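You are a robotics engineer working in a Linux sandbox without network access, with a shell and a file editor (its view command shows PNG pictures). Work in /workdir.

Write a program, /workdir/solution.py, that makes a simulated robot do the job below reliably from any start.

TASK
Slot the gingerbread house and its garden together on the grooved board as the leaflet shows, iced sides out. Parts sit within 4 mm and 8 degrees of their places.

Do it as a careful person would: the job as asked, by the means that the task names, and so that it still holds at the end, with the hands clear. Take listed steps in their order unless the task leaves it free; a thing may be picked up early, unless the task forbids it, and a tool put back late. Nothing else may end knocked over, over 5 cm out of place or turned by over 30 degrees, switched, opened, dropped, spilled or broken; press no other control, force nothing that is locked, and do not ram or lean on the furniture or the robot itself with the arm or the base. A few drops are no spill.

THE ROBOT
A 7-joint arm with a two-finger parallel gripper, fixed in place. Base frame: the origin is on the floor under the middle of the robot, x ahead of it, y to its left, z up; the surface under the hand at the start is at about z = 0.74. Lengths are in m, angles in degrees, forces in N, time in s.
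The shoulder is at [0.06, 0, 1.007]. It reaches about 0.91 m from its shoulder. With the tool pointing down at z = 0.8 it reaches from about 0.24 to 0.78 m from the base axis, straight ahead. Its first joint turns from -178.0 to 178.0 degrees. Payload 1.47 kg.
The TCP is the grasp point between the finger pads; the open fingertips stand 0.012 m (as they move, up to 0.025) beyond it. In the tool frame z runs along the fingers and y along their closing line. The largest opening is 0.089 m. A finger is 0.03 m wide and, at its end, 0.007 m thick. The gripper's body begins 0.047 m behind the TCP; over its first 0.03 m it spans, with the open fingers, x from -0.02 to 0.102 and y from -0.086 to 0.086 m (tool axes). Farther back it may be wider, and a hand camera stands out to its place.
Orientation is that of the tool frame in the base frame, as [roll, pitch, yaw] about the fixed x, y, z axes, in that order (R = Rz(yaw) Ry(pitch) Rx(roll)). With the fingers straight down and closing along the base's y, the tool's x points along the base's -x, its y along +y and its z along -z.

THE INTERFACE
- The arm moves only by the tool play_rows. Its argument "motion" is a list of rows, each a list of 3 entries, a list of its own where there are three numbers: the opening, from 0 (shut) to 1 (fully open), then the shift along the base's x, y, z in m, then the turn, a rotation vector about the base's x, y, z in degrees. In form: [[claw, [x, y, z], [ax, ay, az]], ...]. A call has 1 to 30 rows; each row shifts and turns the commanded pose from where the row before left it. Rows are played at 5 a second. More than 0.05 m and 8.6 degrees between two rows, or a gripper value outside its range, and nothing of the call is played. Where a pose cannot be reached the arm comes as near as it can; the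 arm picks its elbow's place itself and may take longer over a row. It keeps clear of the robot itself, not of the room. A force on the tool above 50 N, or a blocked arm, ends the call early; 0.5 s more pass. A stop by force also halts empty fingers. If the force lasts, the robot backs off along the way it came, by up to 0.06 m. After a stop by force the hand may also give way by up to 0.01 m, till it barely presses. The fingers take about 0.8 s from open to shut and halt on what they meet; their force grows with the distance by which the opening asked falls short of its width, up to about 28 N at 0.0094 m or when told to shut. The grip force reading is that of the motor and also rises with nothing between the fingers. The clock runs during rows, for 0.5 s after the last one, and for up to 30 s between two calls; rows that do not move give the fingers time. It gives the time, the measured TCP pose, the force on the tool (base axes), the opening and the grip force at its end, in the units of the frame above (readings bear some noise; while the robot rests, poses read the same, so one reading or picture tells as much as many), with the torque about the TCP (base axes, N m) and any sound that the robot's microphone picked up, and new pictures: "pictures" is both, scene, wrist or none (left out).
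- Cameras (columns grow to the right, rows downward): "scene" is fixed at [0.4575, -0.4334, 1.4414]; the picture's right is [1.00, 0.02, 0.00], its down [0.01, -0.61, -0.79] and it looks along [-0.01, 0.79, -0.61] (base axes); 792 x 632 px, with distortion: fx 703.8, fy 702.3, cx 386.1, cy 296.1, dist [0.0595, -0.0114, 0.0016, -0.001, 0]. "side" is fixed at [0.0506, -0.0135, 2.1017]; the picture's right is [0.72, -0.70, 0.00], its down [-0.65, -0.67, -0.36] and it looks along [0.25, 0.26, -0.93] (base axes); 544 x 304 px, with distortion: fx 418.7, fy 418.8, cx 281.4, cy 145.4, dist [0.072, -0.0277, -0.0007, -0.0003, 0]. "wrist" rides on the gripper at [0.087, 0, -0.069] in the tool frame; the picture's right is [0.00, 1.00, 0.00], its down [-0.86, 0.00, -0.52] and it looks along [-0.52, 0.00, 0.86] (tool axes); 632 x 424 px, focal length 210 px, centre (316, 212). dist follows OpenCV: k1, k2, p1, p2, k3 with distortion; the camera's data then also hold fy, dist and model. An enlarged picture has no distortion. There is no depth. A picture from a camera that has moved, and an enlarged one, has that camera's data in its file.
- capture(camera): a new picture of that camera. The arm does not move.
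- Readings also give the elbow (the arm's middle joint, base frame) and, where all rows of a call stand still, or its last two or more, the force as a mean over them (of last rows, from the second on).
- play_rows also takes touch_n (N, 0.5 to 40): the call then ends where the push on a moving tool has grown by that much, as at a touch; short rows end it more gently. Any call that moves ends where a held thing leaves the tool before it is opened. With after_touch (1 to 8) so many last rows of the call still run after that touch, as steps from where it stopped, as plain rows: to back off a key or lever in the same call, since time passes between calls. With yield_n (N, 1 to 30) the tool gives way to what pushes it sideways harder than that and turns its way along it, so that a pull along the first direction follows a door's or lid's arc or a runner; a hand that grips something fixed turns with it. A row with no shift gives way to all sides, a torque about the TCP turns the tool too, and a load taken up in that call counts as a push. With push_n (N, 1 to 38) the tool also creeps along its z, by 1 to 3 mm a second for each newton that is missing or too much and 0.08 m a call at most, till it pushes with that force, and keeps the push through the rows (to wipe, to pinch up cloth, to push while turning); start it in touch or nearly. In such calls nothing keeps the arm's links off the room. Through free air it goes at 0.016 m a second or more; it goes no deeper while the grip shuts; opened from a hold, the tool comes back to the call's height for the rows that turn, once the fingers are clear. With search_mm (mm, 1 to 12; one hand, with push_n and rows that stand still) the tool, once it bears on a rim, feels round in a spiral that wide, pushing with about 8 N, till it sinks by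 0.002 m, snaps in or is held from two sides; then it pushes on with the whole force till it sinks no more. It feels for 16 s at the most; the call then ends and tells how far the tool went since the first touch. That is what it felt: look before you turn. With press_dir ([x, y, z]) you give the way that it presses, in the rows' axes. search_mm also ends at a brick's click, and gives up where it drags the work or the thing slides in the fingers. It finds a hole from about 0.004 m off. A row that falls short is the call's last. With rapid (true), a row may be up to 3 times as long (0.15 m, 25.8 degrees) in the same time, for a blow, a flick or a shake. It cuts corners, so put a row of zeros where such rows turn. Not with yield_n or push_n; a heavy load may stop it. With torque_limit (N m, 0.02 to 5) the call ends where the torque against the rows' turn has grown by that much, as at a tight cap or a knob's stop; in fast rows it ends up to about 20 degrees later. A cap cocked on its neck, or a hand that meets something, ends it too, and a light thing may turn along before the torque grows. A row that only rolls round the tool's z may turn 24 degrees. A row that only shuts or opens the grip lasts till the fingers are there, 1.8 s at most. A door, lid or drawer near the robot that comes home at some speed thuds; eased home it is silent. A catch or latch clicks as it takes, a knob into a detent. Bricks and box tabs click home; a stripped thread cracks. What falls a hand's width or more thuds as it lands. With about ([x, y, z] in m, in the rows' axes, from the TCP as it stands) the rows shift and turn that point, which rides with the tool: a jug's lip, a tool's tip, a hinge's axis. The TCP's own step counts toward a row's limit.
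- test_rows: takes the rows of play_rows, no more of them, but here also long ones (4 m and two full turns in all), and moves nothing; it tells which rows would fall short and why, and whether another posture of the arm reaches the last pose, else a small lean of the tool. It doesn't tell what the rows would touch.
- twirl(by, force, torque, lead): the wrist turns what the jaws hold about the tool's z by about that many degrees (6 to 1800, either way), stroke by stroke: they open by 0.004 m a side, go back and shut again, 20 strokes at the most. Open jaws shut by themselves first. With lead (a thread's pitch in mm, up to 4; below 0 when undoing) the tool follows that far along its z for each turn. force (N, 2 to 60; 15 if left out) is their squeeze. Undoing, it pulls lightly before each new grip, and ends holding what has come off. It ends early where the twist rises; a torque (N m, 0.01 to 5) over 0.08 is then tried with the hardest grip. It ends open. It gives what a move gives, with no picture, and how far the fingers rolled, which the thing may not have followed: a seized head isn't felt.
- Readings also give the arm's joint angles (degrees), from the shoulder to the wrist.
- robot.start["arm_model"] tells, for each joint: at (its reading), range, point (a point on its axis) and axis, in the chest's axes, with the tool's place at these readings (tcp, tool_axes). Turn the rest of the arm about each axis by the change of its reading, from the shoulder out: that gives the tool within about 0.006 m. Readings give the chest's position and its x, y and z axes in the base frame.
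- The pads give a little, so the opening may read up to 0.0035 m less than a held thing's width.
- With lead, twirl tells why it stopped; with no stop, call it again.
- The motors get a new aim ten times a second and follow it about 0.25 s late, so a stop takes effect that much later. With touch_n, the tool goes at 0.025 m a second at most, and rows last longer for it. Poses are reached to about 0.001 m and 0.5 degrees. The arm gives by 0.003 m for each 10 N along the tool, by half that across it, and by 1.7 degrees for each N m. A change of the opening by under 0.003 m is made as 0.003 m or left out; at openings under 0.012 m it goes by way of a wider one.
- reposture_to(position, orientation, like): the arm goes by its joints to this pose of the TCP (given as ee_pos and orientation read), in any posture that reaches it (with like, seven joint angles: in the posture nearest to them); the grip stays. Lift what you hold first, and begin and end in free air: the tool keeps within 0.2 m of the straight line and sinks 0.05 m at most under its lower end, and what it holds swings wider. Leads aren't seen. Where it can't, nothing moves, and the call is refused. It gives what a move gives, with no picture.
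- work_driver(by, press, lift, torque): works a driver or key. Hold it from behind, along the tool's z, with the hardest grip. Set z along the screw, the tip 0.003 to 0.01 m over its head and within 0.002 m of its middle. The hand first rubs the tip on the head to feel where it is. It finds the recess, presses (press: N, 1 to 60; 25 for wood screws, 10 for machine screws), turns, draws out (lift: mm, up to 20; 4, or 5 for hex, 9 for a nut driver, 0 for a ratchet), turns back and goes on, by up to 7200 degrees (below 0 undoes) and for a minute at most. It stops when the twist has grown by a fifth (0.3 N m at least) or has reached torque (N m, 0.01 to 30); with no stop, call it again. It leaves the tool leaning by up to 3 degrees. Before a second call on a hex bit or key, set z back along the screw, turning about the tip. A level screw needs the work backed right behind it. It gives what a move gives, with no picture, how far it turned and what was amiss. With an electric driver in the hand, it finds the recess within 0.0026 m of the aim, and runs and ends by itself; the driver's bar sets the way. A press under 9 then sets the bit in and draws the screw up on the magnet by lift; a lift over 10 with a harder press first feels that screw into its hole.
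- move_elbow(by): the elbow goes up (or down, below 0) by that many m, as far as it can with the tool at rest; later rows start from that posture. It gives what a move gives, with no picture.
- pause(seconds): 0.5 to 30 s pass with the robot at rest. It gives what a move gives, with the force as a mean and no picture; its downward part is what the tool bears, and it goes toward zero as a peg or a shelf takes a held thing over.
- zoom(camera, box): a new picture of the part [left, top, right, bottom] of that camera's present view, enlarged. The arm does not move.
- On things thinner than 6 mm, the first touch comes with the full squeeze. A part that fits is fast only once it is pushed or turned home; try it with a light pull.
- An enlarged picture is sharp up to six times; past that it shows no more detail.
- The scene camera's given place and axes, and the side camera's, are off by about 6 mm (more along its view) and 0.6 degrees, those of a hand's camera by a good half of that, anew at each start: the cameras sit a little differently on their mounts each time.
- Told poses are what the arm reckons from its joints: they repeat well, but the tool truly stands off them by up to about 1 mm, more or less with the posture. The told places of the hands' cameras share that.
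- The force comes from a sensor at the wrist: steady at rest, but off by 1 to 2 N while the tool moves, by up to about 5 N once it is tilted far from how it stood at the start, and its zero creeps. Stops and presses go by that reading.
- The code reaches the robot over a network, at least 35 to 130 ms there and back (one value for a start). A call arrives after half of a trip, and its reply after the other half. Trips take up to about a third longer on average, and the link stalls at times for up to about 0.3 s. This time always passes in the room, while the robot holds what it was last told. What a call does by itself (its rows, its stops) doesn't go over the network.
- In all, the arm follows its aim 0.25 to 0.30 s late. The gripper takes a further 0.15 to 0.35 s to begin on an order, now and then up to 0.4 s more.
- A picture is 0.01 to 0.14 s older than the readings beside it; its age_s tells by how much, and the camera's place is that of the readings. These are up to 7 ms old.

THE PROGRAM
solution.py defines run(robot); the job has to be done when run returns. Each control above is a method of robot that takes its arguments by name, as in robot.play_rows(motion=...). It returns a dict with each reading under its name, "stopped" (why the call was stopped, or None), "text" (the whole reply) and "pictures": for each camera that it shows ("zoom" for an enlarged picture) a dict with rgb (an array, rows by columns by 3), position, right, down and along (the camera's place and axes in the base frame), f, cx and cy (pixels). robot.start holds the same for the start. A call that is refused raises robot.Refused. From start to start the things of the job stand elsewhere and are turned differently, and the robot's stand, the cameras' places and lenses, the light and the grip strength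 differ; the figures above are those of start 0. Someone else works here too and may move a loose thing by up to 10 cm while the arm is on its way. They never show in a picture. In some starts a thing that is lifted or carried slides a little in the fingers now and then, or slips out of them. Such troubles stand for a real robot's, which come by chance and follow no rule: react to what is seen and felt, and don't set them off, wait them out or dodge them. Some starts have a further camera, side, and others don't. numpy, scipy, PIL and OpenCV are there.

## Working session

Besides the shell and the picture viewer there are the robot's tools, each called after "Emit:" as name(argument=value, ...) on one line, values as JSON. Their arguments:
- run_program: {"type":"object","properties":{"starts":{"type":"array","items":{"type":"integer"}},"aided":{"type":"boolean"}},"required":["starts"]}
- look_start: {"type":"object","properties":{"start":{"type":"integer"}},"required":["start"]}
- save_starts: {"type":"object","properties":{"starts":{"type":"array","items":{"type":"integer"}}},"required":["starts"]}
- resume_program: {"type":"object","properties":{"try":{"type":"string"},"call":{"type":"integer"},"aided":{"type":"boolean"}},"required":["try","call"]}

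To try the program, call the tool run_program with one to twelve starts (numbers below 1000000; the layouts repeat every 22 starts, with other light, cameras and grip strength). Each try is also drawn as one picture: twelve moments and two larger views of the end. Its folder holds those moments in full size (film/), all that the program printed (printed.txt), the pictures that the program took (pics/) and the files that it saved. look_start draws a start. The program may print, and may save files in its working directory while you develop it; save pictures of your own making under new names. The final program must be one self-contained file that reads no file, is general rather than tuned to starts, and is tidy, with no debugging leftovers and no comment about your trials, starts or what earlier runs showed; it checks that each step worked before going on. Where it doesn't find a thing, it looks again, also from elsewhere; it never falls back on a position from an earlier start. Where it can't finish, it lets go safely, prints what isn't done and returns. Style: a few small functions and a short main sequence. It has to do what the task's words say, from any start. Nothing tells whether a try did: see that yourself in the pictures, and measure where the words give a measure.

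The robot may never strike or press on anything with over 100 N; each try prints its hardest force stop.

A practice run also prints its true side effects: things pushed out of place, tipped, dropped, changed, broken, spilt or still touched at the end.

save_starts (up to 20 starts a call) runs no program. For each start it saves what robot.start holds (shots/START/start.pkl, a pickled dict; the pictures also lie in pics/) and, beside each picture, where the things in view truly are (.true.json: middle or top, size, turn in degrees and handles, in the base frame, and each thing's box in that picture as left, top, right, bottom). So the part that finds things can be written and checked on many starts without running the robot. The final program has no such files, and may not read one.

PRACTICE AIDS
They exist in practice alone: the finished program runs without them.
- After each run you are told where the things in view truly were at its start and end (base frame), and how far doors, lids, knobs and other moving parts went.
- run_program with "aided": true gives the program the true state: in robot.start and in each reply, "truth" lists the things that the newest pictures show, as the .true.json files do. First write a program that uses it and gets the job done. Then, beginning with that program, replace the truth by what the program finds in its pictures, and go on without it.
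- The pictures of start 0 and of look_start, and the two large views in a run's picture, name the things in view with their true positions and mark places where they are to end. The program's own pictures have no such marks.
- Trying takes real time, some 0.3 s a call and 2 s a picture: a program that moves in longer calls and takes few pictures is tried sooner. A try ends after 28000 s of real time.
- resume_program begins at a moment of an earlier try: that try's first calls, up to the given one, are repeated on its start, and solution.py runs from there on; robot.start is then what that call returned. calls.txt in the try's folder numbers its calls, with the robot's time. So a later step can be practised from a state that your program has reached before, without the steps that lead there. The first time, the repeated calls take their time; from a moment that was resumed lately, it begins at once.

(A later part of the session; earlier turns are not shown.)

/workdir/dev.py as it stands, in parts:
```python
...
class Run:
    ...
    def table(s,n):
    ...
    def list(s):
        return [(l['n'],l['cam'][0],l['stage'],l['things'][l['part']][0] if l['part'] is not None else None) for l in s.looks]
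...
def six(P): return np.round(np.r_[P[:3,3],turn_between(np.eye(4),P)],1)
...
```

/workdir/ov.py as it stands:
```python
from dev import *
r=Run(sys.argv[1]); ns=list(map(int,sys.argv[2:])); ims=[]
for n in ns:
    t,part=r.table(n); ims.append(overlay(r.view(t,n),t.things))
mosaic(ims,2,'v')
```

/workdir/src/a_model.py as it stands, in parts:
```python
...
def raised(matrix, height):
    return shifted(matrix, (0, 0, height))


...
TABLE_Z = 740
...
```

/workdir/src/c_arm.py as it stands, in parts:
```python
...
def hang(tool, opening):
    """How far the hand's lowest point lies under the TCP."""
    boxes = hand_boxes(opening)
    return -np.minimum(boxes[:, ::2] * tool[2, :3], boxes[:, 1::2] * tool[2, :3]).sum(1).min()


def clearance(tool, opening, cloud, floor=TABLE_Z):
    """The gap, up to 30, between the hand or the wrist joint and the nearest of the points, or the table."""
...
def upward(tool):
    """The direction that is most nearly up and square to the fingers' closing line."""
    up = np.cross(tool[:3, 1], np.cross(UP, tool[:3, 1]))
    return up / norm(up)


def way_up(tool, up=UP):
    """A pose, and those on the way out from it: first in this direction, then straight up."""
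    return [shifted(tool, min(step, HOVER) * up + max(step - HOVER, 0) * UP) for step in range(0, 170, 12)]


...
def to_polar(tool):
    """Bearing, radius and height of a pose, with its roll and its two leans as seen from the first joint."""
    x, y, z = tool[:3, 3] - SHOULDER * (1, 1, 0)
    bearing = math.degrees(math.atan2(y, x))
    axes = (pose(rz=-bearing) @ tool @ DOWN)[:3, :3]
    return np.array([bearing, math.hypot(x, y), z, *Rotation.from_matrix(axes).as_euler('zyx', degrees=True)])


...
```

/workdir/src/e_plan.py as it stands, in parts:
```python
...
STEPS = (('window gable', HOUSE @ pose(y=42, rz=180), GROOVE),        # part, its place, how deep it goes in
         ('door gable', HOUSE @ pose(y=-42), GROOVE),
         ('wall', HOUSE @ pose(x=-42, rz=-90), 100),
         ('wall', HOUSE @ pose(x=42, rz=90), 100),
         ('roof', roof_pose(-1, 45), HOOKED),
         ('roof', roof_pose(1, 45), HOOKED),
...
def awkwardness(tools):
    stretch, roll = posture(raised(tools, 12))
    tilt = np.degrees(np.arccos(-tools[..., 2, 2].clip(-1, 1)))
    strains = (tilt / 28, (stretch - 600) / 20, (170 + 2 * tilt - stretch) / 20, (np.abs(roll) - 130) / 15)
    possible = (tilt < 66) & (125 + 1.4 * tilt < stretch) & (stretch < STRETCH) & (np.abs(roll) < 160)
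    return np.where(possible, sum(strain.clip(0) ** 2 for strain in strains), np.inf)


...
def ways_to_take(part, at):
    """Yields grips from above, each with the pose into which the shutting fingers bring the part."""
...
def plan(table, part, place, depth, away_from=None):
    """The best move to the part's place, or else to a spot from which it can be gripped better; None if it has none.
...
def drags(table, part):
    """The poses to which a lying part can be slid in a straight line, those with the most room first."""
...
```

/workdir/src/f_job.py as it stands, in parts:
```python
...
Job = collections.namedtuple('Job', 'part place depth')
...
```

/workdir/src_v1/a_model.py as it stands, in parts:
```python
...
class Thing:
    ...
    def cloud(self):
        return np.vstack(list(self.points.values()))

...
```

```bash
cd /workdir; cat src/c_arm.py src/d_table.py
```

```text
# ---------------------------------------------------------------- the arm

SHOULDER = np.array([60, 0, 1007])
STRETCH = 632                           # the most that is asked of the arm, from shoulder to wrist
OPEN, TIP = 89, 24.5                    # the jaws' largest opening; shut fingertips beyond the TCP
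HOVER = 55                              # how far over a grip the hand looks at a part
DOWN, UP = pose(rx=180), np.array([0, 0, 1])


class Trouble(Exception):
    """The job cannot go on."""


class Mishap(Exception):
    """A move went wrong, and may be tried again."""


def tip_at(opening):
    """How far the fingertips stand beyond the TCP; they swing on an arc."""
    return math.sqrt(52 ** 2 - (opening / 2 - 10) ** 2) - 27


def hand_boxes(opening):
    """The hand as boxes (x0, x1, y0, y1, z0, z1) in the tool frame; the last two are its camera."""
    half, tip, link = opening / 2, tip_at(opening), 55 + 0.35 * opening
    finger = [(-16, 16, half, half + 7, tip - 40, tip), (-8, 8, half + 7, half + 14, -14, tip - 10),
              (-14, 14, half, half + 17, -47, -14)]
    return np.array(finger + [(x0, x1, -y1, -y0, z0, z1) for x0, x1, y0, y1, z0, z1 in finger] + [
        (-7, 7, -link, link, -65, -38), (-27, 27, -53, 53, -70, -48), (-38, 38, -53, 53, -150, -70),
        (-58, -35, -20, 20, -120, -82), (-45, 45, -45, 45, -300, -150),
        (37, 90, -7, 7, -135, -90), (76, 110, -13, 13, -100, -66)])


def posture(tools):
    """How far the arm is stretched, and how far its last joint is rolled, at these poses."""
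    x, y, z = np.einsum('...i,...ij->j...', tools[..., :3, 3] - 247 * tools[..., :3, 2] - SHOULDER, tools[..., :3, :3])
    return np.hypot(z, np.hypot(x, y) - 76), np.degrees(np.arctan2(y, x))


def hang(tool, opening):
    """How far the hand's lowest point lies under the TCP."""
    boxes = hand_boxes(opening)
    return -np.minimum(boxes[:, ::2] * tool[2, :3], boxes[:, 1::2] * tool[2, :3]).sum(1).min()


def clearance(tool, opening, cloud, floor=TABLE_Z):
    """The gap, up to 30, between the hand or the wrist joint and the nearest of the points, or the table."""
    low, high = hand_boxes(opening).T.reshape(3, 2, -1, 1).swapaxes(0, 1)
    x, y, z = points = tool[:3, :3].T @ (cloud - tool[:3, 3]).T
    near = points.compress((np.abs(x - 25) < 115) & (np.abs(y) < 116) & (np.abs(z + 140) < 195), axis=1)[:, None]
    gap = norm(near - near.clip(low, high), axis=0).min(initial=30)
    roll = math.radians(posture(tool)[1])
    wrist = np.array([-76 * math.cos(roll), -76 * math.sin(roll), -247])
    wrist_gap = norm(points - wrist[:, None], axis=0).min(initial=moved(tool, wrist)[2] - TABLE_Z) - 58
    return min(gap, wrist_gap, tool[2, 3] - hang(tool, opening) - floor)


def upward(tool):
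    """The direction that is most nearly up and square to the fingers' closing line."""
    up = np.cross(tool[:3, 1], np.cross(UP, tool[:3, 1]))
    return up / norm(up)


def way_up(tool, up=UP):
    """A pose, and those on the way out from it: first in this direction, then straight up."""
    return [shifted(tool, min(step, HOVER) * up + max(step - HOVER, 0) * UP) for step in range(0, 170, 12)]


def within_reach(tool, pivot):
    """The pose, leant toward the robot about a point of the tool frame as far as the reach needs."""
    pivot = moved(tool, pivot)
    axis = np.cross(pivot - SHOULDER, UP)
    for _ in range(120):
        if posture(tool)[0] <= STRETCH:
            break
        tool = turned(tool, 0.5 * axis / norm(axis), pivot)
    return tool


def to_polar(tool):
    """Bearing, radius and height of a pose, with its roll and its two leans as seen from the first joint."""
    x, y, z = tool[:3, 3] - SHOULDER * (1, 1, 0)
    bearing = math.degrees(math.atan2(y, x))
    axes = (pose(rz=-bearing) @ tool @ DOWN)[:3, :3]
    return np.array([bearing, math.hypot(x, y), z, *Rotation.from_matrix(axes).as_euler('zyx', degrees=True)])


def from_polar(bearing, radius, z, roll=0, lean_in=0, lean_aside=0):
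    return (pose(*SHOULDER[:2], rz=bearing) @ pose(radius, 0, z, rx=lean_aside) @ pose(ry=lean_in) @ pose(rz=roll)
            @ DOWN)


def crossing(start, end, height, pivot):
    """A straight way from above one pose to above another, on which the hand never rolls past its stop."""
    a, b = to_polar(start), to_polar(end)
    count = math.ceil(max(norm((end - start)[:2, 3]) / 30, *np.abs(b - a)[3:] / (7, 5, 5), 1))
    poses = []
    for t in np.linspace(0, 1, count + 1):
        bearing, radius = to_polar(shifted(start, (end - start)[:3, 3] * t))[:2]
        radius = max(radius, min(a[1], b[1], 450))
        poses.append(within_reach(from_polar(bearing, radius, height, *(a + (b - a) * t)[3:]), pivot))
    return poses


def rows_through(start, poses, opening):
    """The rows of a motion through the poses, rounded as the robot takes them, and the poses that they lead to."""
    rows, aims = [], [start]
    for goal in poses:
        shift, turn = (goal - aims[-1])[:3, 3].round(1), turn_between(aims[-1], goal).round(1)
        rows.append([round(opening / OPEN, 2), (shift / 1000).tolist(), turn.tolist()])
        aims.append(shifted(turned(aims[-1], turn, aims[-1][:3, 3]), shift))
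    return rows, aims


class Arm:
    """Moves the hand, keeps track of the pose it was last told to take, and takes the pictures."""

    def __init__(self, robot):
        self.robot, self.opening = robot, 30
        self.load = False               # whether it carries something
        self.hand = Thing('hand', {}, np.eye(4))
        self.take(robot.start)
        self.aim = self.hand.pose
        pictures = robot.start['pictures']
        self.cameras = {'wrist': Camera(pictures['wrist'], self.aim), 'scene': Camera(pictures['scene'], np.eye(4))}

    def take(self, reading):
        self.hand.local = pose(*np.multiply(reading['ee_pos'], 1000), *reading['orientation'])
        self.width, self.joints = reading['width'] * 1000, reading['joint angles']
        self.gripping = self.width > 3 and reading['grasp_force'] > 2

    def follow(self, poses, settle=2, **options):
        """Goes through the poses. Returns False if something stopped the hand on the way."""
        poses = list(poses)
        poses += [poses[-1] if poses else self.aim] * settle
        for first in range(0, len(poses), 30):
            rows, aims = rows_through(self.aim, poses[first:first + 30], self.opening)
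            reading = self.robot.play_rows(motion=rows, **options)
            self.take(reading)
            self.aim = aims[-1]
            stopped = reading['stopped'] or 'out of reach' * ('out of reach' in reading['text'])
            if 'line' in stopped:
                passed = [p for a, b in zip(aims, aims[1:]) for p in line(a, b, 0.25)]
                self.aim = min(passed, key=lambda p: sum(apart(p, self.hand.pose)))
            elif stopped:
                self.aim = self.hand.pose
            if self.load and not self.gripping:
                self.load = False
                raise Mishap('it slipped out of the fingers')
            if stopped:
                return False
        return True

    def move(self, goal, step=10, **options):
        return self.follow(line(self.aim, goal, step), **options)

    def press(self, poses, force, **options):
        """Goes through the poses, at whatever height keeps up a downward force."""
        self.follow(poses, settle=0, push_n=force, press_dir=[0, 0, -1], **options)
        self.aim = raised(self.hand.pose, -0.55 * force)                        # the arm gives by that much

    def set_jaws(self, opening):
        self.opening = min(opening, OPEN)
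        if not self.follow([], settle=3):
            self.follow([], settle=3)

    def glide(self, goal, pivot=(0, 0, TIP), step=10, **options):
        """A straight move, leaning where the reach needs it."""
        return self.through([within_reach(stop, pivot) for stop in line(self.aim, goal, step)], **options)

    def through(self, stops, **options):
        return self.follow([p for a, b in zip([self.aim] + stops, stops) for p in line(a, b, 45)], **options)

    def route(self, start, goal, height, pivot=(0, 0, TIP)):
        """Up to the height, across, and down to the goal."""
        height = max(height, start[2, 3], goal[2, 3])
        up, down = ([within_reach(stop, pivot) for stop in line(end, raised(end, height - end[2, 3]), 30)]
                    for end in (start, goal))
        return up + crossing(start, goal, height, pivot)[1:-1] + down[::-1] + [within_reach(goal, pivot)]

    def travel(self, goal, height, pivot=(0, 0, TIP)):
        """Goes along the route. If stopped, comes back the same way and tries once more from the usual posture."""
        for _ in range(2):
            start = self.aim
            if self.through(self.route(start, goal, height, pivot)):
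                drift = (self.hand.pose - self.aim)[:3, 3]                      # the reckoning is put right by it
                self.aim = shifted(self.aim, drift - 0.75 * drift.clip(-1, 1))
                return
            self.through(self.route(self.aim, raised(start, max(0, height - start[2, 3])), height, pivot))
            self.reposture()
        raise Mishap('the hand was stopped on its way')

    def can_go(self, first, second):
        """Whether the arm can get to one pose and from there to another."""
        stops = [self.route(a, b, max(a[2, 3], b[2, 3]) + 60) for a, b in ((self.aim, first), (first, second))]
        poses = [way[int(i)] for way in stops for i in np.linspace(0, len(way) - 1, 15)]
        return 'would fall short' not in self.robot.test_rows(motion=rows_through(self.aim, poses, self.opening)[0])

    def reposture(self):
        """Goes high up and brings the arm back to its usual posture, as far as that can be done."""
        bearing, _, height, roll = to_polar(self.aim)[:4]
        goal = from_polar(bearing, 490, max(height, 1080), np.clip(roll, -150, 150))
        angles = Rotation.from_matrix(goal[:3, :3]).as_euler('xyz', degrees=True)
        if not self.through(self.route(self.aim, goal, 1080)):
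            with contextlib.suppress(self.robot.Refused):
                self.take(self.robot.move_elbow(by=0.3))
            self.through(self.route(self.aim, goal, 1080))
        with contextlib.suppress(self.robot.Refused):
            self.take(self.robot.reposture_to(position=(goal[:3, 3] / 1000).tolist(), orientation=angles.tolist(),
                                              like=[bearing, 0, 0, 110, 0, 50, -roll]))
            self.aim = self.hand.pose

    def untwist(self):
        """Puts the posture right, should a move have flipped the wrist or swung the shoulder round."""
        if abs(self.joints[4]) > 90 or self.joints[5] < -20 or abs(self.joints[2]) > 100:
            self.reposture()

    def view(self, camera, picture):
        blockers = [moved(self.hand.pose, box(*limits)) for limits in hand_boxes(self.width)]
        if camera == 'wrist':
            return View(picture, self.cameras[camera], self.hand.pose, blockers[:-2])
        return View(picture, self.cameras[camera], np.eye(4), blockers)

    def look(self, camera='wrist'):
        return self.view(camera, self.robot.capture(camera=camera)['pictures'][camera])

    def look_closely(self, camera, point, span):
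        """An enlarged picture that shows span mm round the point, as far as the camera's view goes."""
        whole = self.view(camera, self.robot.start['pictures'][camera])
        middle = whole.project(np.eye(4), point)
        size = whole.size * np.clip(span * whole.focal[1] / norm(point - whole.pose[:3, 3]) / whole.size[1], 1 / 6, 0.9)
        corner = np.clip(middle - size / 2, 0, whole.size - size)
        limits = [int(value) for value in (*corner, *(corner + size))]
        return self.view(camera, self.robot.zoom(camera=camera, box=limits)['pictures']['zoom'])


# ---------------------------------------------------------------- what stands where

SEEN = 0.45                             # a thing is there if this share of its outline is met
CLEAR = 0.65                            # and surely so, if this share is
FIXED = (0, 0, 0, 0, 0, 0)
STAND_ERROR = (6, 6, 10, 0.6, 0.6, 0.6)


class Table:
    """The things found so far, and the corners of the table's top."""

    def __init__(self, arm):
        self.arm, self.things = arm, []
        self.board = make_board()
        self.corners = self.walls = np.zeros((0, 3))

    def family(self, root):
        return [root] + [thing for thing in self.things if thing.parent is root]

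    def others(self, *left_out):
        return [thing for thing in self.things if thing not in left_out]

    def parts(self, *left_out):
        return [thing for thing in self.others(*left_out) if 'brown' in thing.solids]

    def holders(self):
        return [thing for thing in self.things if thing.grooves]

    def cloud(self, near, *left_out, radius=330):
        points = np.vstack([self.walls] + [moved(thing.pose, thing.cloud) for thing in self.others(*left_out)])
        return points[norm(points[:, :2] - near[:2, 3], axis=1) < radius]

    def top(self):
        return max([TABLE_Z + 140] + [moved(thing.pose, thing.cloud)[:, 2].max()
                                      for thing in self.things if thing.name != 'leaflet'])

    def go_to(self, goal):
        """Brings the empty hand to a pose, over the top of everything."""
        self.arm.travel(goal, self.top() + 30 + max(hang(tool, self.arm.opening) for tool in (self.arm.aim, goal)))

    def off_walls(self, tool):
        """The pose, swung about the robot toward the board as far as it takes to keep off the walls."""
        turn = math.copysign(3, to_polar(self.board.pose)[0] - to_polar(tool)[0])
        for _ in range(30):
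            if clearance(tool, self.arm.opening, self.walls) > 29:
                break
            tool = turned(tool, turn * UP, SHOULDER)
        return tool

    def overview(self, bearing, spread, radius=450):
        """Pictures of the table from high up, to both sides of the bearing."""
        side = 1 if to_polar(self.arm.aim)[0] > bearing else -1
        views = []
        for offset in (side * spread, 0, -side * spread):
            self.arm.travel(self.off_walls(from_polar(bearing + offset, radius, 1050, lean_in=5 - radius / 10)), 1050)
            views.append(self.arm.look())
        return views

    def look_round(self, point, span=None, spread=130):
        """Pictures of a point from four sides; with a span, enlarged ones."""
        bearing, radius = to_polar(pose(*point))[:2]
        height = self.top() + 90
        cloud = self.cloud(pose(*point), radius=600)
        views = []
        for aside, out in ((spread, 0), (0, 0.7 * spread), (-spread, 0), (0, -0.7 * spread)):
            for inward in (110, 160, 210, 260):
                reach = np.clip(radius + out - inward, 330, 620)
                eye = from_polar(bearing + math.degrees(aside / radius) * (1.4 - inward / 275), reach, height,
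                                 lean_in=max(out / 7 - 18, (300 - reach) / 5))
                if clearance(eye, self.arm.opening, cloud) > 29:
                    break
            self.arm.through(self.arm.route(self.arm.aim, self.off_walls(eye), height))
            views.append(self.arm.look_closely('wrist', point, span) if span else self.arm.look())
        return views

    def recognise(self, root, views, centre, radius, freedom=()):
        """Searches the pictures for a thing that stands on the table. Tells whether its outline is truly there."""
        family, before = self.family(root), root.local
        passed_over = self.others(*family)
        small = root.name == 'chimney'
        for _ in range(3 if small else 1):
            found, fits = search(family, views, centre, radius, min(5 if small else 8, radius / 25), passed_over), []
            for turn in (0, 45, 90, 135) if small else (0,):
                root.local = found @ pose(rz=turn)
                met = fit(views, self.things, {root: (8, 8, 0, 0, 0, 20 if small else 6), **dict(freedom)},
                          (8, 5, 3) if small else (14, 7, 4, 3))
                fits.append((np.median(list(met.values())), root.local))
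            share, root.local = max(fits, key=lambda tried: tried[0])
            if share > SEEN:
                return True
            passed_over.append(Thing('decoy', root.solids, root.pose))
        root.local = before
        return False

    def find(self, family, views, centre, radius, freedom=()):
        """Adds a thing, looking again from other places until it is found."""
        self.things = self.others(*family) + family
        for elsewhere in ((45, 330), (15, 450), (65, 400), None):
            if self.recognise(family[0], views, centre, radius, freedom):
                return
            if elsewhere:
                views = self.overview(to_polar(pose(*centre))[0], *elsewhere)
        raise Trouble(f'the {family[0].name} was not found')

    def map_top(self, views):
        """Finds the corners of the table's top, and takes there to be walls along its far edges."""
        grid = level_grid(self.board.pose[:3, 3], 900, 10)
        clear = [1 - view.covered(self.things).astype(np.float32) for view in views]
        bare = survey_map(views, [view.maps['table'] for view in views], clear, grid, TABLE_Z) > 0.45
        bare = cv2.morphologyEx(np.uint8(bare), cv2.MORPH_OPEN, np.ones((5, 5), np.uint8))
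        patches = cv2.connectedComponents(bare)[1]
        things = np.vstack([moved(thing.pose, thing.cloud)[:, :2] for thing in self.things])
        beside = patches[cKDTree(things).query(grid[..., :2], distance_upper_bound=40)[0] < 40]
        points = np.vstack([grid[np.isin(patches, beside[beside > 0]), :2], things])
        self.corners = cv2.boxPoints(cv2.minAreaRect(points.astype(np.float32)))
        self.walls = np.array([(*a + (b - a) * along / norm(b - a), z)
                               for a, b in zip(self.corners, np.roll(self.corners, -1, 0)) if a[0] * b[1] > a[1] * b[0]
                               for along in np.arange(-300, norm(b - a) + 300, 25) for z in range(TABLE_Z, 1300, 25)])

    def survey(self):
        """Finds everything, and measures on the board how the cameras truly sit."""
        arm, board = self.arm, self.board
        first = [arm.view(camera, arm.robot.start['pictures'][camera]) for camera in arm.cameras]
        mount = {arm.cameras['wrist']: (4, 4, 5, 0.5, 0.5, 0.5)}
        board.local = search([board], first, (450, 0), 750, 8, [])
        views = self.overview(to_polar(board.pose)[0], 30)
        scene = arm.look('scene')
        self.find([board], views + [scene], board.pose[:3, 3], 300, {**mount, arm.cameras['scene']: STAND_ERROR})
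        bearing, radius = to_polar(board.pose)[:2]
        near = []
        for roll in (-120, -40, 40, 120):
            arm.travel(from_polar(bearing, radius - 30, 930, roll), 930)
            near.append(arm.look())
        fit(views + near, [board], {board: (8, 8, 0.7, 0.2, 0.2, 4), **mount}, (12, 6, 3, 3))
        self.map_top(views + near)
        centre = board.pose[:3, 3]
        for rack in RACKS:
            self.find(make_rack(*rack), views, centre, 560)
        self.find([make_leaflet()], views, centre, 400)
        self.find([make_part('chimney', pose(z=TABLE_Z))], views, centre, 650)
        roots = {thing: FIXED for thing in self.things if thing.parent is None}
        fit([scene], self.things, {arm.cameras['scene']: STAND_ERROR, **roots}, (16, 8, 3, 3))
        self.map_top(views + near)

    def measure(self, thing, views):
        """Fits a thing, and what it stands in, to pictures. Gives the share of its outline that was met."""
        before = {member: member.local for member in (thing.parent, thing) if member}
        share, best = 0, before
        for reaches in ((3, 3), (12, 6, 3)):
            met = fit(views, self.things, {member: member.slack for member in before}, reaches)[thing]
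            if met > share * 1.15:
                share, best = met, {member: member.local for member in before} if met > SEEN else before
            for member in before:
                member.local = before[member]
        for member in before:
            member.local = best[member]
        return share

    def hidden(self, thing, view):
        """Whether a view is too blocked to tell anything about a thing."""
        return sum(len(points) for shown, _, points, _, _ in outlines(view, self.things) if shown is thing) < 20

    def track(self, thing):
        """Measures a thing from where the hand is. If it is gone, finds it anew and returns False."""
        views = [self.arm.look()]
        root = thing.parent or thing
        if self.measure(thing, views) > SEEN or thing.grooves and self.hidden(thing, views[0]):
            return True
        if root.grooves and not self.hidden(root, views[0]) and self.measure(root, views) < SEEN:
            self.find(self.family(root), views + [self.arm.look('scene')], root.pose[:3, 3], 130)
        elif not thing.grooves and filled(thing, thing.pose, views, [views[0].maps['brown']]) > 0.7:
            return True                         # seen edge on, a part shows little of its outline
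        elif not thing.grooves and (thing.slack != FLAT or not self.recognise(thing, views, thing.pose[:3, 3], 130)):
            self.locate(thing)
        return False

    def confirm(self, part):
        """Takes a close look. Tells whether a part is about where it is thought to be, and measures it if so."""
        views = self.look_round(moved(part.pose, part.middle), part.span, 110)
        part.slack = LOOSE
        if self.measure(part, views) < CLEAR:
            return False
        settle(part, self.holders())
        self.read_icing(part, views, 0.5)
        return True

    def read_icing(self, part, views, doubt):
        """Puts right which face of a part is the iced one, where the views outweigh a doubt, and which gable it is."""
        others = self.parts(part)
        if part.kind in ONE_SIDED and iced_behind(part, views, others) > doubt:
            part.local = part.local @ pose(rz=180)
        if part.kind == 'gable':
            name = gable_name(part, views, others)
            for other in others:
                if other.name == name != part.name:
                    part.swap(other)

    def best_fit(self, part, views, guesses):
        """The share of its outline that is met, and the pose, where a part fits best near one of the guesses."""
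        before, fits = part.pose, []
        for guess in guesses:
            part.hand_over(part.parent, guess)
            fits.append((fit(views, self.things, {part: (6, 4, 4, 5, 5, 5)}, (16, 8, 4))[part], part.pose))
        part.hand_over(part.parent, before)
        return max(fits, key=lambda tried: tried[0])

    def explain(self, part, views, place, guesses):
        """The share of its outline that is met, and the pose, where a part best explains what is seen at a place."""
        maps = [stray(view, self.parts(part), self.corners) for view in views]
        slid = [guess @ pose(x) for guess in guesses for x in (0, -12, 12)
                if norm(moved(guess, part.middle) - place) < 90]
        share, found = self.best_fit(part, views, slid + tumble(part, views, maps, place))
        other = self.best_fit(part, views, [found @ turn for turn in lookalikes(part)])
        share, found = other if other[0] > share + 0.03 else (share, found)
        twin = any(norm(moved(thing.pose, part.middle) - moved(found, part.middle)) < 15
                   for thing in self.parts(part) if thing.kind == part.kind)
        return share if filled(part, found, views, maps) > 0.12 and not twin else 0, found

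    def locate(self, part, *guesses):
        """Finds a part, whichever way it lies; the guesses are poses that it may well have. Gives the wide views."""
        guesses = [part.pose, *guesses]
        leaflet = [thing for thing in self.things if thing.name == 'leaflet']    # its pictures are brown too
        for centre, spread in ((moved(part.pose, part.middle), 130), (self.board.pose[:3, 3], 280)):
            views = self.look_round(centre, None, spread)
            maps = [stray(view, self.parts(part) + leaflet, self.corners) for view in views]
            places = list(itertools.islice(sightings(views, maps, centre), 3))
            fits = [self.explain(part, views, place, guesses) for place in places]
            remoteness = [norm(place - centre) / 1000 - share for place, (share, _) in zip(places, fits)]
            for i in np.argsort(remoteness):
                place, (share, rough) = places[i], fits[i]
                if self.identify(part, moved(rough, part.middle) if share else place, [rough] + guesses):
                    return views
        for guess in guesses:                   # it may be all but hidden among the others
            part.hand_over(None, guess)
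            if self.confirm(part):
                return views
        self.things.remove(part)
        raise Trouble(f'the {part.name} was not found again')

    def identify(self, part, place, guesses):
        """Takes a close look at what lies at a place. Tells whether it is the part, and measures it if so."""
        views = self.look_round(place, part.span)
        share, found = self.explain(part, views, place, guesses)
        if share < CLEAR:
            return False
        unturned = min(apart(part.pose, found @ pose(rz=turn))[1] for turn in (0, 180)) < 20
        doubt = 0.5 * unturned * (found[:3, 1] @ part.pose[:3, 1])
        part.hand_over(None, found)
        settle(part, self.holders())
        self.read_icing(part, views, doubt)
        return True

    def review(self, parts, views):
        """Finds anew those of the parts that the views show to have been pushed or knocked away."""
        for part in parts:
            if part.kind == 'wall' and part.parent is self.board and not can_lift(self, part):
                continue                        # the roof hides it, and locks it in
            share = fit(views, self.things, {part: (0.1,) * 6}, (4,))[part]
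            better, guess = self.best_fit(part, views, [part.pose @ pose(x) for x in (0, -20, 20)])
            gone, pushed = share < 0.3 and better < SEEN, better > share + 0.15 and max(apart(guess, part.pose)) > 5
            if (gone or pushed) and not self.confirm(part):
                self.locate(part, guess)
```

```bash
cd /workdir; cat > /tmp/v.py <<'E'
import sys; sys.path.insert(0,'/workdir'); sys.argv=['x']
from dev import *
r=Run('051_start35'); print([l for l in r.list() if 420<l[0]<480])
E
python3 /tmp/v.py; grep -n "tall tree\|plan\|drag" runs/051_start35/dev.log | sed -n 1,200p | grep -n -B6 -A6 "n=434\|n=455" | cut -c1-200 | head -40
```

```text
[(422, 'w', 'locate', 'tall tree'), (424, 'w', 'locate', 'tall tree'), (426, 'w', 'locate', 'tall tree'), (428, 'w', 'locate', 'tall tree'), (430, 'w', 'locate', 'tall tree'), (432, 'w', 'locate', 'tall tree'), (434, 'w', 'locate', 'tall tree'), (441, 'w', 'locate', 'tall tree'), (443, 'w', 'locate', 'tall tree'), (445, 'w', 'locate', 'tall tree'), (447, 'w', 'locate', 'tall tree'), (449, 'w', 'locate', 'tall tree'), (451, 'w', 'locate', 'tall tree'), (453, 'w', 'locate', 'tall tree'), (455, 'w', 'locate', 'tall tree'), (462, 'w', 'locate', 'tall tree'), (464, 'w', 'locate', 'tall tree'), (466, 'w', 'locate', 'tall tree'), (468, 'w', 'locate', 'tall tree'), (470, 'w', 'locate', 'tall tree'), (472, 'w', 'locate', 'tall tree'), (474, 'w', 'locate', 'tall tree'), (476, 'w', 'locate', 'tall tree'), (478, 'w', 'locate', 'tall tree')]
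14-115:  plan F20 > board 20 depth 12
15-122:  plan F43 > rack 50 depth 12
16-129:  plan F10 > board 10 depth 12
17-137:== tall tree n=407
18-138:  plan F10 > board 10 depth 67
19-139:  measure n=410 tall tree 0.69 true-est [-1.0 0.6 -0.0] yaw -0 tilt 0
20:142:  identify n=434 tall tree True 0.81 [650 89 763] [619 128 763] normal [-0.25 -0.28 0.93] true-est [0.2 -1.9 -1.4] yaw -180 tilt 95
21-144:  no plan
22-145:  drag tilt 0 [-26 31 0]
23:146:  identify n=455 tall tree True 0.84 [645 93 763] [615 132 763] normal [-0.24 -0.30 0.92] true-est [0.2 -1.0 -1.2] yaw -180 tilt 96
24-148:  no plan
25-149:  drag tilt 0 [15 -13 0]
26-150:  identify n=476 tall tree True 0.83 [646 92 764] [615 130 762] normal [-0.24 -0.29 0.93] true-est [-0.2 -0.9 -1.3] yaw 180 tilt 95
27-152:  no plan
28-153:  no drag
29-154:  identify n=492 tall tree True 0.82 [647 92 762] [615 130 763] normal [0.23 0.29 -0.93] true-est [0.5 1.4 -1.2] yaw -0 tilt 95
```

```bash
cd /workdir; python3 ov.py 051_start35 422 424 428 430 432 434
```

```text
(no output)
```

View /workdir/pics/v.png

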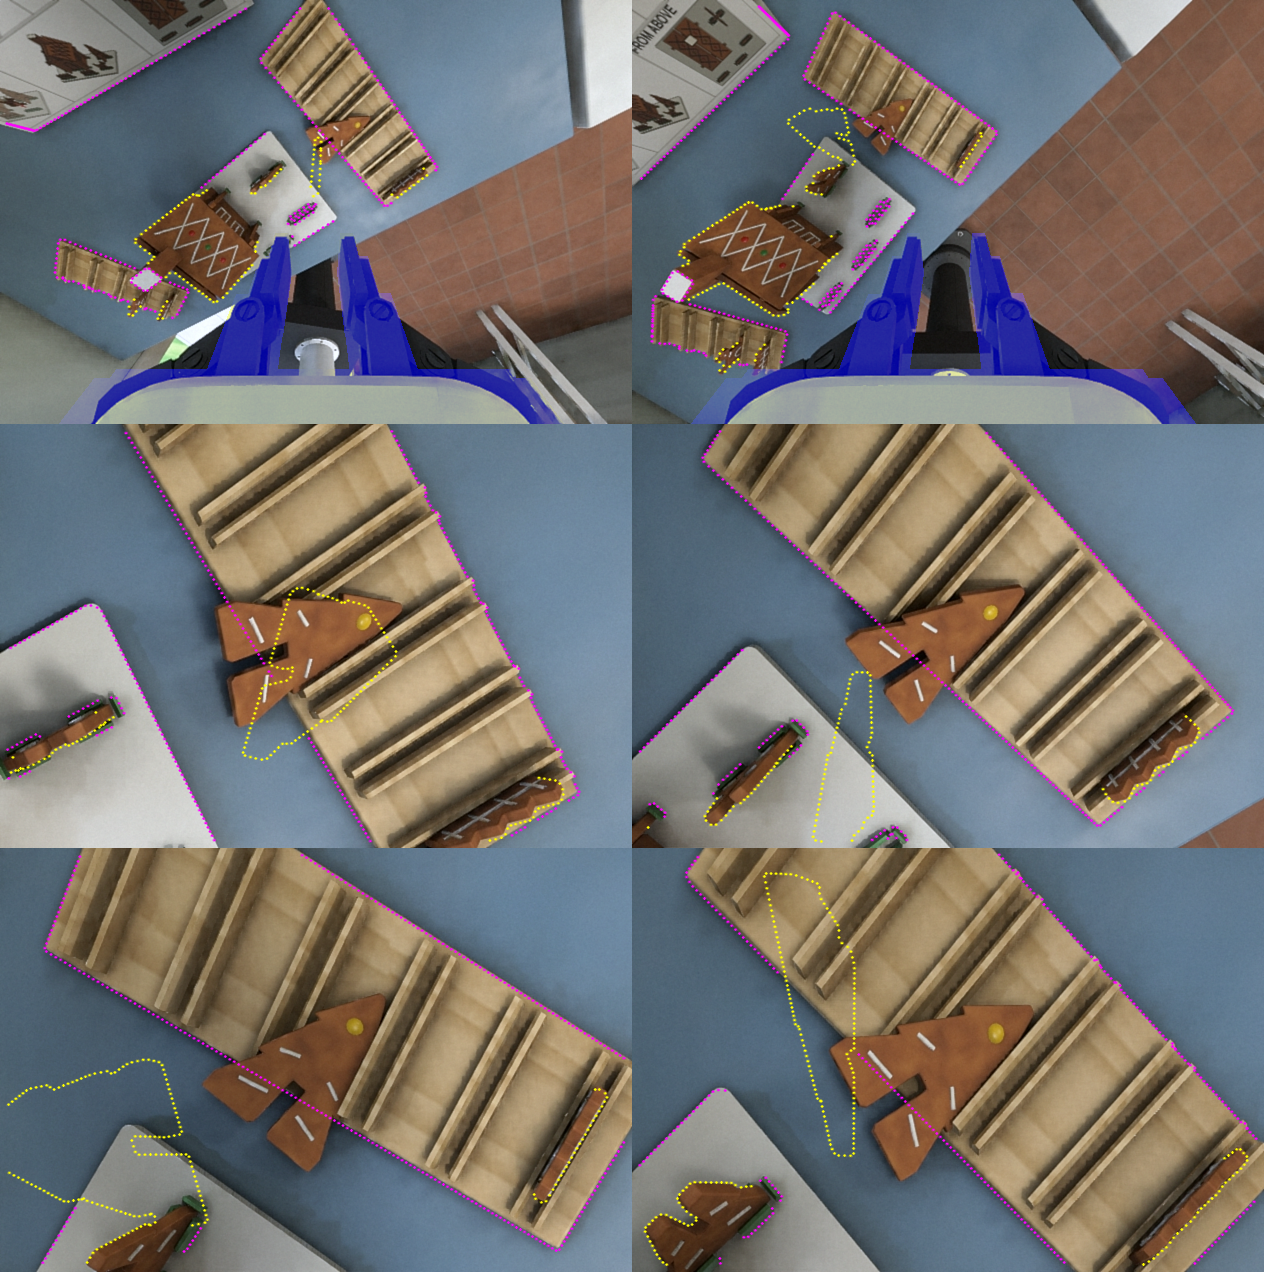

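```bash
cd /workdir; sed -n 1,219p src/a_model.py | grep -n "OUTLINES" -A22 | sed -n 1,40p; cat > /tmp/v.py <<'E'
import sys; sys.path.insert(0,'/workdir'); sys.argv=['x']
from dev import *
r=Run('051_start35'); t,part=r.table(441)
t.arm.can_go=lambda a,b:True
print(part.name,six(part.pose),part.parent)
job=Job(part,*STEPS[8][1:])
here=t.cloud(part.pose,part)
for g,f in ways_to_take(part,part.pose):
    if g.edgewise:
        s=f@g.tool; a=awkwardness(s)
        if a<1e9: print(round(g.cost),round(float(a),1),np.round(to_polar(s)[3:]),[round(clearance(x,g.opening,here),1) for x in way_up(raised(s,5),upward(s))[:4]], round(s[2,3]-hang(s,g.opening)-TABLE_Z,1))
print(plan(t,*job))
for e in drags(t,part)[:10]: print(np.round((e-part.pose)[:3,3]))
E
python3 /tmp/v.py
```

```text
106:OUTLINES = {
107-    'gable': mirrored([(62, 0), (62, 56.5), (76.7, 76), (70.6, 82.2), (62, 73.5), (48.3, 87), (46.2, 84.5),
108-                       (46.2, 40), (37.8, 40), (37.8, 97.4), (0, 135)]),
109-    'wall': mirrored([(37.8, 0), (37.8, 41), (46.2, 41), (46.2, 0), (65, 0), (65, 78)]),
110-    'roof': mirrored([(70, 0), (70, 85)]),
111-    'short tree': mirrored([(33, 0), (33, 10), (22, 34), (26, 34), (15, 66), (6.2, 66), (4.2, 63), (4.2, 33)]),
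112-    'tall tree': mirrored([(0, 34), (4.2, 34), (4.2, 0), (33, 0), (33, 10), (22, 34), (26, 34), (15, 66), (18, 66),
113-                           (0, 98)]),
114-    'fence': mirrored([(32, 0), (32, 30), (24, 38), (16, 30), (8, 38), (0, 30)]),
115-    'dog': [(-28, 0), (28, 0), (28, 10), (16, 10), (16, 36), (31, 39), (32, 49), (23, 50), (19, 60), (13, 51), (7, 37),
116-            (-15, 35), (-22, 49), (-28, 46), (-23, 28), (-27, 10)],
117-    'chimney': mirrored([(0, 14), (14, 0), (18, 0), (18, 42)]),
118-}
119-ONE_SIDED = ('gable', 'wall', 'roof')                   # the kinds that are iced on one face only
120-RACKS = ((315, 53.0, ('fence', 'short tree', 'tall tree', 'wall', 'roof', 'window gable')),    # length, pitch, contents
121-         (275, 56.25, ('fence', 'dog', 'wall', 'roof', 'door gable')))
122-GROOVES = ((-45, 67, 63, [(-27, 27)]), (-45, -17, 63, [(-27, 27)]),             # x, y, end stops, rails
123-           (98, 45, 34, [(-30, -9), (9, 30)]), (100, -50, 29, [(-27, 27)]),
124-           (-105, -80, 33, [(-27, 27)]), (15, -80, 33, [(-27, 27)]))
125-HOUSE = pose(-45, 25)
126-HOOK = (61.7, 72.6)                     # the notch of a gable in which a roof's lower edge rests
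127-TABLE_Z = 740
128-FLAT = (3, 3, 0, 0, 0, 2)               # likely errors (x, y, z, rx, ry, rz) of a thing that stands on the table,
--
156:    solids = {'brown': [prism(OUTLINES[kind], -half, half)]}
157-    if kind == 'chimney':
158-        solids['icing'] = [box(-17, 17, -11, 11, 42, 43.5)]
159-    part = Thing(name, solids, local, parent, oblong(30, 24))
160-    part.kind, part.slack = kind, RACKED if parent else FLAT
161:    part.middle = np.array([0, 0, np.max(OUTLINES[kind], 0)[1] / 2])
162-    part.span = 150 + 2 * part.middle[2]            # how much a close picture of it shows
163-    part.missed = []                    # grips that failed where it now lies
164-    part.dragged = []                   # from where to where it was meant to be slid
165-    return part
166-
167-
168-def flattened(part, at):
169-    """The pose that a part takes when it comes to lie flat on the table."""
170-    axes = at[:3, :3].T if part.kind == 'chimney' else at[:3, 1:2].T
171-    turn = Rotation.align_vectors([(0, 0, 1)], [max((*axes, *-axes), key=lambda axis: axis[2])])[0]
tall tree [593.1 158.3 762.7  96.1  15.6  47. ] None
40 5.8 [-59.  15.  65.] [np.float64(-25.4), np.float64(-14.2), np.float64(-3.1), np.float64(0.0)] -30.4
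40 4.8 [-58.  12.  61.] [np.float64(-15.4), np.float64(-4.3), np.float64(0.0), np.float64(3.3)] -20.4
40 4.1 [-58.   9.  56.] [np.float64(-5.3), np.float64(0.0), np.float64(1.8), np.float64(9.0)] -10.3
40 3.5 [-57.   7.  52.] [np.float64(0.0), np.float64(0.9), np.float64(9.0), np.float64(19.2)] 0.1
40 2.9 [-57.   4.  48.] [np.float64(0.0), np.float64(7.4), np.float64(18.4), np.float64(30.0)] 3.8
46 2.4 [-57.   1.  44.] [np.float64(6.1), np.float64(17.3), np.float64(29.1), np.float64(30.0)] 3.9
48 2.0 [-57.  -2.  40.] [np.float64(9.0), np.float64(20.1), np.float64(30.0), np.float64(30.0)] 4.0
63 1.6 [-57.  -5.  35.] [np.float64(8.9), np.float64(20.1), np.float64(30.0), np.float64(30.0)] 3.9
74 1.3 [-57.  -7.  31.] [np.float64(8.8), np.float64(20.0), np.float64(30.0), np.float64(30.0)] 3.8
88 1.0 [-57. -10.  27.] [np.float64(8.5), np.float64(19.7), np.float64(29.6), np.float64(30.0)] 3.5
69 0.8 [-58. -12.  23.] [np.float64(8.4), np.float64(19.6), np.float64(27.0), np.float64(30.0)] 3.4
47 0.7 [-59. -15.  18.] [np.float64(8.5), np.float64(19.7), np.float64(26.9), np.float64(30.0)] 3.5
40 0.6 [-61. -17.  14.] [np.float64(8.6), np.float64(19.8), np.float64(27.0), np.float64(30.0)] 3.6
40 0.6 [-62. -20.   9.] [np.float64(10.5), np.float64(21.7), np.float64(27.9), np.float64(30.0)] 5.5
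40 0.6 [-64. -22.   4.] [np.float64(10.4), np.float64(21.6), np.float64(29.2), np.float64(30.0)] 5.4
40 0.8 [-66. -24.  -1.] [np.float64(10.3), np.float64(21.4), np.float64(30.0), np.float64(30.0)] 5.3
40 0.9 [-69. -26.  -6.] [np.float64(10.1), np.float64(21.2), np.float64(30.0), np.float64(30.0)] 5.1
40 1.1 [-71. -28. -11.] [np.float64(9.9), np.float64(21.1), np.float64(30.0), np.float64(30.0)] 4.9
40 1.4 [-74. -29. -17.] [np.float64(9.7), np.float64(20.9), np.float64(30.0), np.float64(30.0)] 4.7
40 1.8 [-77. -31. -23.] [np.float64(9.5), np.float64(20.7), np.float64(30.0), np.float64(30.0)] 4.5
40 2.2 [-80. -31. -28.] [np.float64(5.1), np.float64(17.0), np.float64(29.0), np.float64(30.0)] 4.3
40 2.6 [-83. -32. -34.] [np.float64(0.0), np.float64(8.1), np.float64(20.1), np.float64(30.0)] 4.0
40 3.2 [-86. -33. -40.] [np.float64(0.0), np.float64(0.2), np.float64(11.0), np.float64(23.0)] 3.8
46 3.8 [-90. -33. -46.] [np.float64(-6.7), np.float64(0.0), np.float64(0.0), np.float64(6.2)] 3.4
48 4.4 [-93. -33. -52.] [np.float64(-23.7), np.float64(-14.0), np.float64(-4.0), np.float64(0.0)] 3.1
40 6.2 [121.  15.  65.] [np.float64(2.9), np.float64(13.5), np.float64(23.8), np.float64(30.0)] 3.3
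40 5.2 [122.  12.  61.] [np.float64(8.4), np.float64(19.6), np.float64(30.0), np.float64(30.0)] 3.4
40 4.5 [122.   9.  56.] [np.float64(8.6), np.float64(19.7), np.float64(30.0), np.float64(30.0)] 3.6
40 3.9 [123.   7.  52.] [np.float64(8.7), np.float64(19.9), np.float64(30.0), np.float64(30.0)] 3.7
40 3.3 [123.   4.  48.] [np.float64(8.8), np.float64(20.0), np.float64(30.0), np.float64(30.0)] 3.8
46 2.7 [123.   1.  44.] [np.float64(8.9), np.float64(20.0), np.float64(30.0), np.float64(30.0)] 3.9
48 2.2 [123.  -2.  40.] [np.float64(9.0), np.float64(20.1), np.float64(30.0), np.float64(30.0)] 4.0
63 1.8 [123.  -5.  35.] [np.float64(8.9), np.float64(20.1), np.float64(30.0), np.float64(30.0)] 3.9
74 1.4 [123.  -7.  31.] [np.float64(8.8), np.float64(20.0), np.float64(30.0), np.float64(30.0)] 3.8
88 1.1 [123. -10.  27.] [np.float64(8.5), np.float64(19.7), np.float64(29.6), np.float64(30.0)] 3.5
69 0.8 [122. -12.  23.] [np.float64(8.4), np.float64(19.6), np.float64(27.0), np.float64(30.0)] 3.4
47 0.7 [121. -15.  18.] [np.float64(8.5), np.float64(19.7), np.float64(26.9), np.float64(30.0)] 3.5
40 0.6 [119. -17.  14.] [np.float64(8.6), np.float64(19.8), np.float64(27.0), np.float64(30.0)] 3.6
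40 0.6 [118. -20.   9.] [np.float64(10.5), np.float64(21.7), np.float64(27.9), np.float64(30.0)] 5.5
40 0.6 [116. -22.   4.] [np.float64(10.4), np.float64(21.6), np.float64(29.2), np.float64(30.0)] 5.4
40 0.8 [114. -24.  -1.] [np.float64(10.3), np.float64(21.4), np.float64(30.0), np.float64(30.0)] 5.3
40 0.9 [111. -26.  -6.] [np.float64(9.1), np.float64(20.6), np.float64(30.0), np.float64(30.0)] 5.1
40 1.1 [109. -28. -11.] [np.float64(2.2), np.float64(13.4), np.float64(24.6), np.float64(30.0)] 4.9
40 1.4 [106. -29. -17.] [np.float64(0.0), np.float64(6.5), np.float64(17.2), np.float64(28.0)] 4.7
40 1.8 [103. -31. -23.] [np.float64(0.0), np.float64(0.2), np.float64(10.5), np.float64(19.3)] 4.5
40 2.2 [100. -31. -28.] [np.float64(0.0), np.float64(0.0), np.float64(3.9), np.float64(11.2)] 4.3
40 2.6 [ 97. -32. -34.] [np.float64(0.0), np.float64(0.0), np.float64(0.6), np.float64(7.2)] 4.0
40 3.2 [ 94. -33. -40.] [np.float64(0.0), np.float64(0.0), np.float64(0.0), np.float64(1.8)] 3.8
46 3.8 [ 90. -33. -46.] [np.float64(-6.7), np.float64(0.0), np.float64(0.0), np.float64(0.0)] -4.6
48 4.4 [ 87. -33. -52.] [np.float64(-23.7), np.float64(-14.0), np.float64(-4.0), np.float64(0.0)] -15.1
(Grip(cost=np.float64(40.0), tool=array([[-0.        ,  1.        ,  0.        ,  0.        ],
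       [ 0.70710678,  0.        , -0.70710678, 23.00042999],
       [-0.70710678, -0.        , -0.70710678, 37.65118759],
       [ 0.        ,  0.        ,  0.        ,  1.        ]]), width=52, opening=np.float64(64.0), edgewise=True), array([[ -0.62859884,   0.72501405,  -0.28145714, 611.66902879],
       [  0.33838778,   0.58080817,   0.7403753 , 123.00752887],
       [  0.7002551 ,   0.3701574 ,  -0.61043123, 781.65608313],
       [  0.        ,   0.        ,   0.        ,   1.        ]]), Spot(parent=<dev.Thing object at 0x7f82fa422850>, local=array([[ -1.        ,  -0.        ,   0.        ,   0.        ],
       [  0.        ,  -0.9961947 ,   0.08715574, -80.06651233],
       [  0.        ,   0.08715574,   0.9961947 ,   0.33723446],
       [  0.        ,   0.        ,   0.        ,   1.        ]]), depth=12))
[-19.  -7.   0.]
[-17. -10.   0.]
[-15. -13.   0.]
[-13. -15.   0.]
[-10. -17.   0.]
[ -7. -19.   0.]
[-20.  -3.   0.]
[  3. -20.   0.]
[-20.   0.   0.]
[-20.   3.   0.]
```

```bash
cd /workdir; sed -i 's/r.table(441)/r.table(478)/' /tmp/v.py; sed -i 's/\[round(clearance(x,g.opening,here),1)/[round(float(clearance(x,g.opening,here)),1)/' /tmp/v.py; python3 /tmp/v.py | cut -c1-150
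```

```text
tall tree [615.4 130.4 762.2  96.4  15.4  46.6] None
40 5.6 [-57.  15.  61.] [-16.8, -5.6, 3.1, 9.3] -21.8
40 4.2 [-56.  12.  56.] [-6.6, 3.9, 10.9, 17.9] -11.6
40 3.5 [-55.   9.  52.] [0.0, 6.9, 16.0, 25.7] -1.3
40 3.0 [-55.   6.  48.] [0.0, 7.0, 15.3, 25.3] 3.2
46 2.5 [-55.   3.  44.] [0.0, 6.0, 14.0, 24.5] 3.2
48 2.0 [-55.   0.  40.] [0.0, 5.4, 13.3, 24.2] 3.3
63 1.6 [-55.  -3.  36.] [0.0, 2.9, 11.8, 23.4] 3.3
74 1.3 [-55.  -5.  32.] [0.0, 0.3, 10.9, 22.9] 3.1
88 1.0 [-55.  -8.  28.] [0.0, 1.3, 12.2, 23.6] 2.8
69 0.8 [-56. -11.  23.] [0.0, 0.2, 11.5, 23.5] 2.7
47 0.7 [-57. -14.  19.] [0.0, 0.1, 11.6, 23.6] 2.8
40 0.6 [-58. -17.  15.] [0.0, 0.2, 11.3, 23.3] 2.9
40 0.6 [-59. -19.  10.] [0.0, 1.4, 13.1, 25.1] 4.9
40 0.6 [-61. -22.   6.] [0.0, 2.9, 14.7, 26.6] 4.8
40 0.7 [-63. -24.   1.] [0.0, 4.4, 16.1, 27.9] 4.7
40 0.9 [-65. -26.  -4.] [0.0, 5.8, 17.3, 28.8] 4.5
40 1.1 [-68. -28. -10.] [0.0, 7.1, 18.3, 29.5] 4.3
40 1.4 [-71. -30. -15.] [0.0, 8.0, 18.8, 29.6] 4.1
40 1.7 [-74. -31. -21.] [0.0, 9.1, 19.3, 29.6] 3.9
40 2.1 [-77. -33. -26.] [0.1, 9.5, 19.3, 29.0] 3.6
40 2.6 [-80. -34. -32.] [1.3, 10.3, 19.3, 28.5] 3.4
40 3.1 [-84. -34. -38.] [0.0, 3.8, 13.5, 25.0] 3.1
46 3.7 [-87. -35. -44.] [0.0, 0.0, 4.8, 15.5] 2.8
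48 4.4 [-91. -35. -51.] [-2.9, 0.0, 0.0, 5.6] 2.5
40 6.1 [123.  15.  61.] [0.0, 5.7, 16.0, 26.3] 2.8
40 4.7 [124.  12.  56.] [0.0, 6.2, 15.9, 25.8] 2.9
40 4.0 [125.   9.  52.] [0.0, 6.9, 16.0, 25.7] 3.1
40 3.4 [125.   6.  48.] [0.0, 7.0, 15.3, 25.3] 3.2
46 2.9 [125.   3.  44.] [0.0, 6.0, 14.0, 24.5] 3.2
48 2.3 [125.   0.  40.] [0.0, 5.4, 13.3, 24.2] 3.3
63 1.9 [125.  -3.  36.] [0.0, 2.9, 11.8, 23.4] 3.3
74 1.5 [125.  -5.  32.] [0.0, 0.3, 10.9, 22.9] 3.1
88 1.2 [125.  -8.  28.] [0.0, 1.3, 12.2, 23.6] 2.8
69 0.9 [124. -11.  23.] [0.0, 0.2, 11.5, 23.5] 2.7
47 0.7 [123. -14.  19.] [0.0, 0.1, 11.6, 23.6] 2.8
40 0.6 [122. -17.  15.] [0.0, 0.2, 11.3, 23.3] 2.9
40 0.6 [121. -19.  10.] [0.0, 1.4, 13.1, 25.1] 4.9
40 0.6 [119. -22.   6.] [0.0, 2.9, 14.7, 26.6] 4.8
40 0.7 [117. -24.   1.] [0.0, 4.4, 16.1, 27.9] 4.7
40 0.9 [115. -26.  -4.] [0.0, 5.8, 17.3, 28.8] 4.5
40 1.1 [112. -28. -10.] [0.0, 7.1, 18.3, 29.5] 4.3
40 1.4 [109. -30. -15.] [0.0, 0.3, 8.3, 19.9] 4.1
40 1.7 [106. -31. -21.] [0.0, 0.0, 0.0, 8.7] 3.9
40 2.1 [103. -33. -26.] [0.0, 0.0, 0.0, 0.0] 3.6
40 2.6 [100. -34. -32.] [0.0, 0.0, 0.0, 0.0] 3.4
40 3.1 [ 96. -34. -38.] [0.0, 0.0, 0.0, 0.0] 3.1
46 3.7 [ 93. -35. -44.] [0.0, 0.0, 0.0, 0.0] -4.6
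48 4.4 [ 89. -35. -51.] [-10.1, 0.0, 0.0, 0.0] -15.1
None
[-31.  26.   0.]
[-35.  20.   0.]
[-15.  13.   0.]
[-17.  10.   0.]
[-13.  15.   0.]
[-52.  30.   0.]
[-46.  39.   0.]
[ 15. -13.   0.]
[ 17. -10.   0.]
[19. -7.  0.]
```

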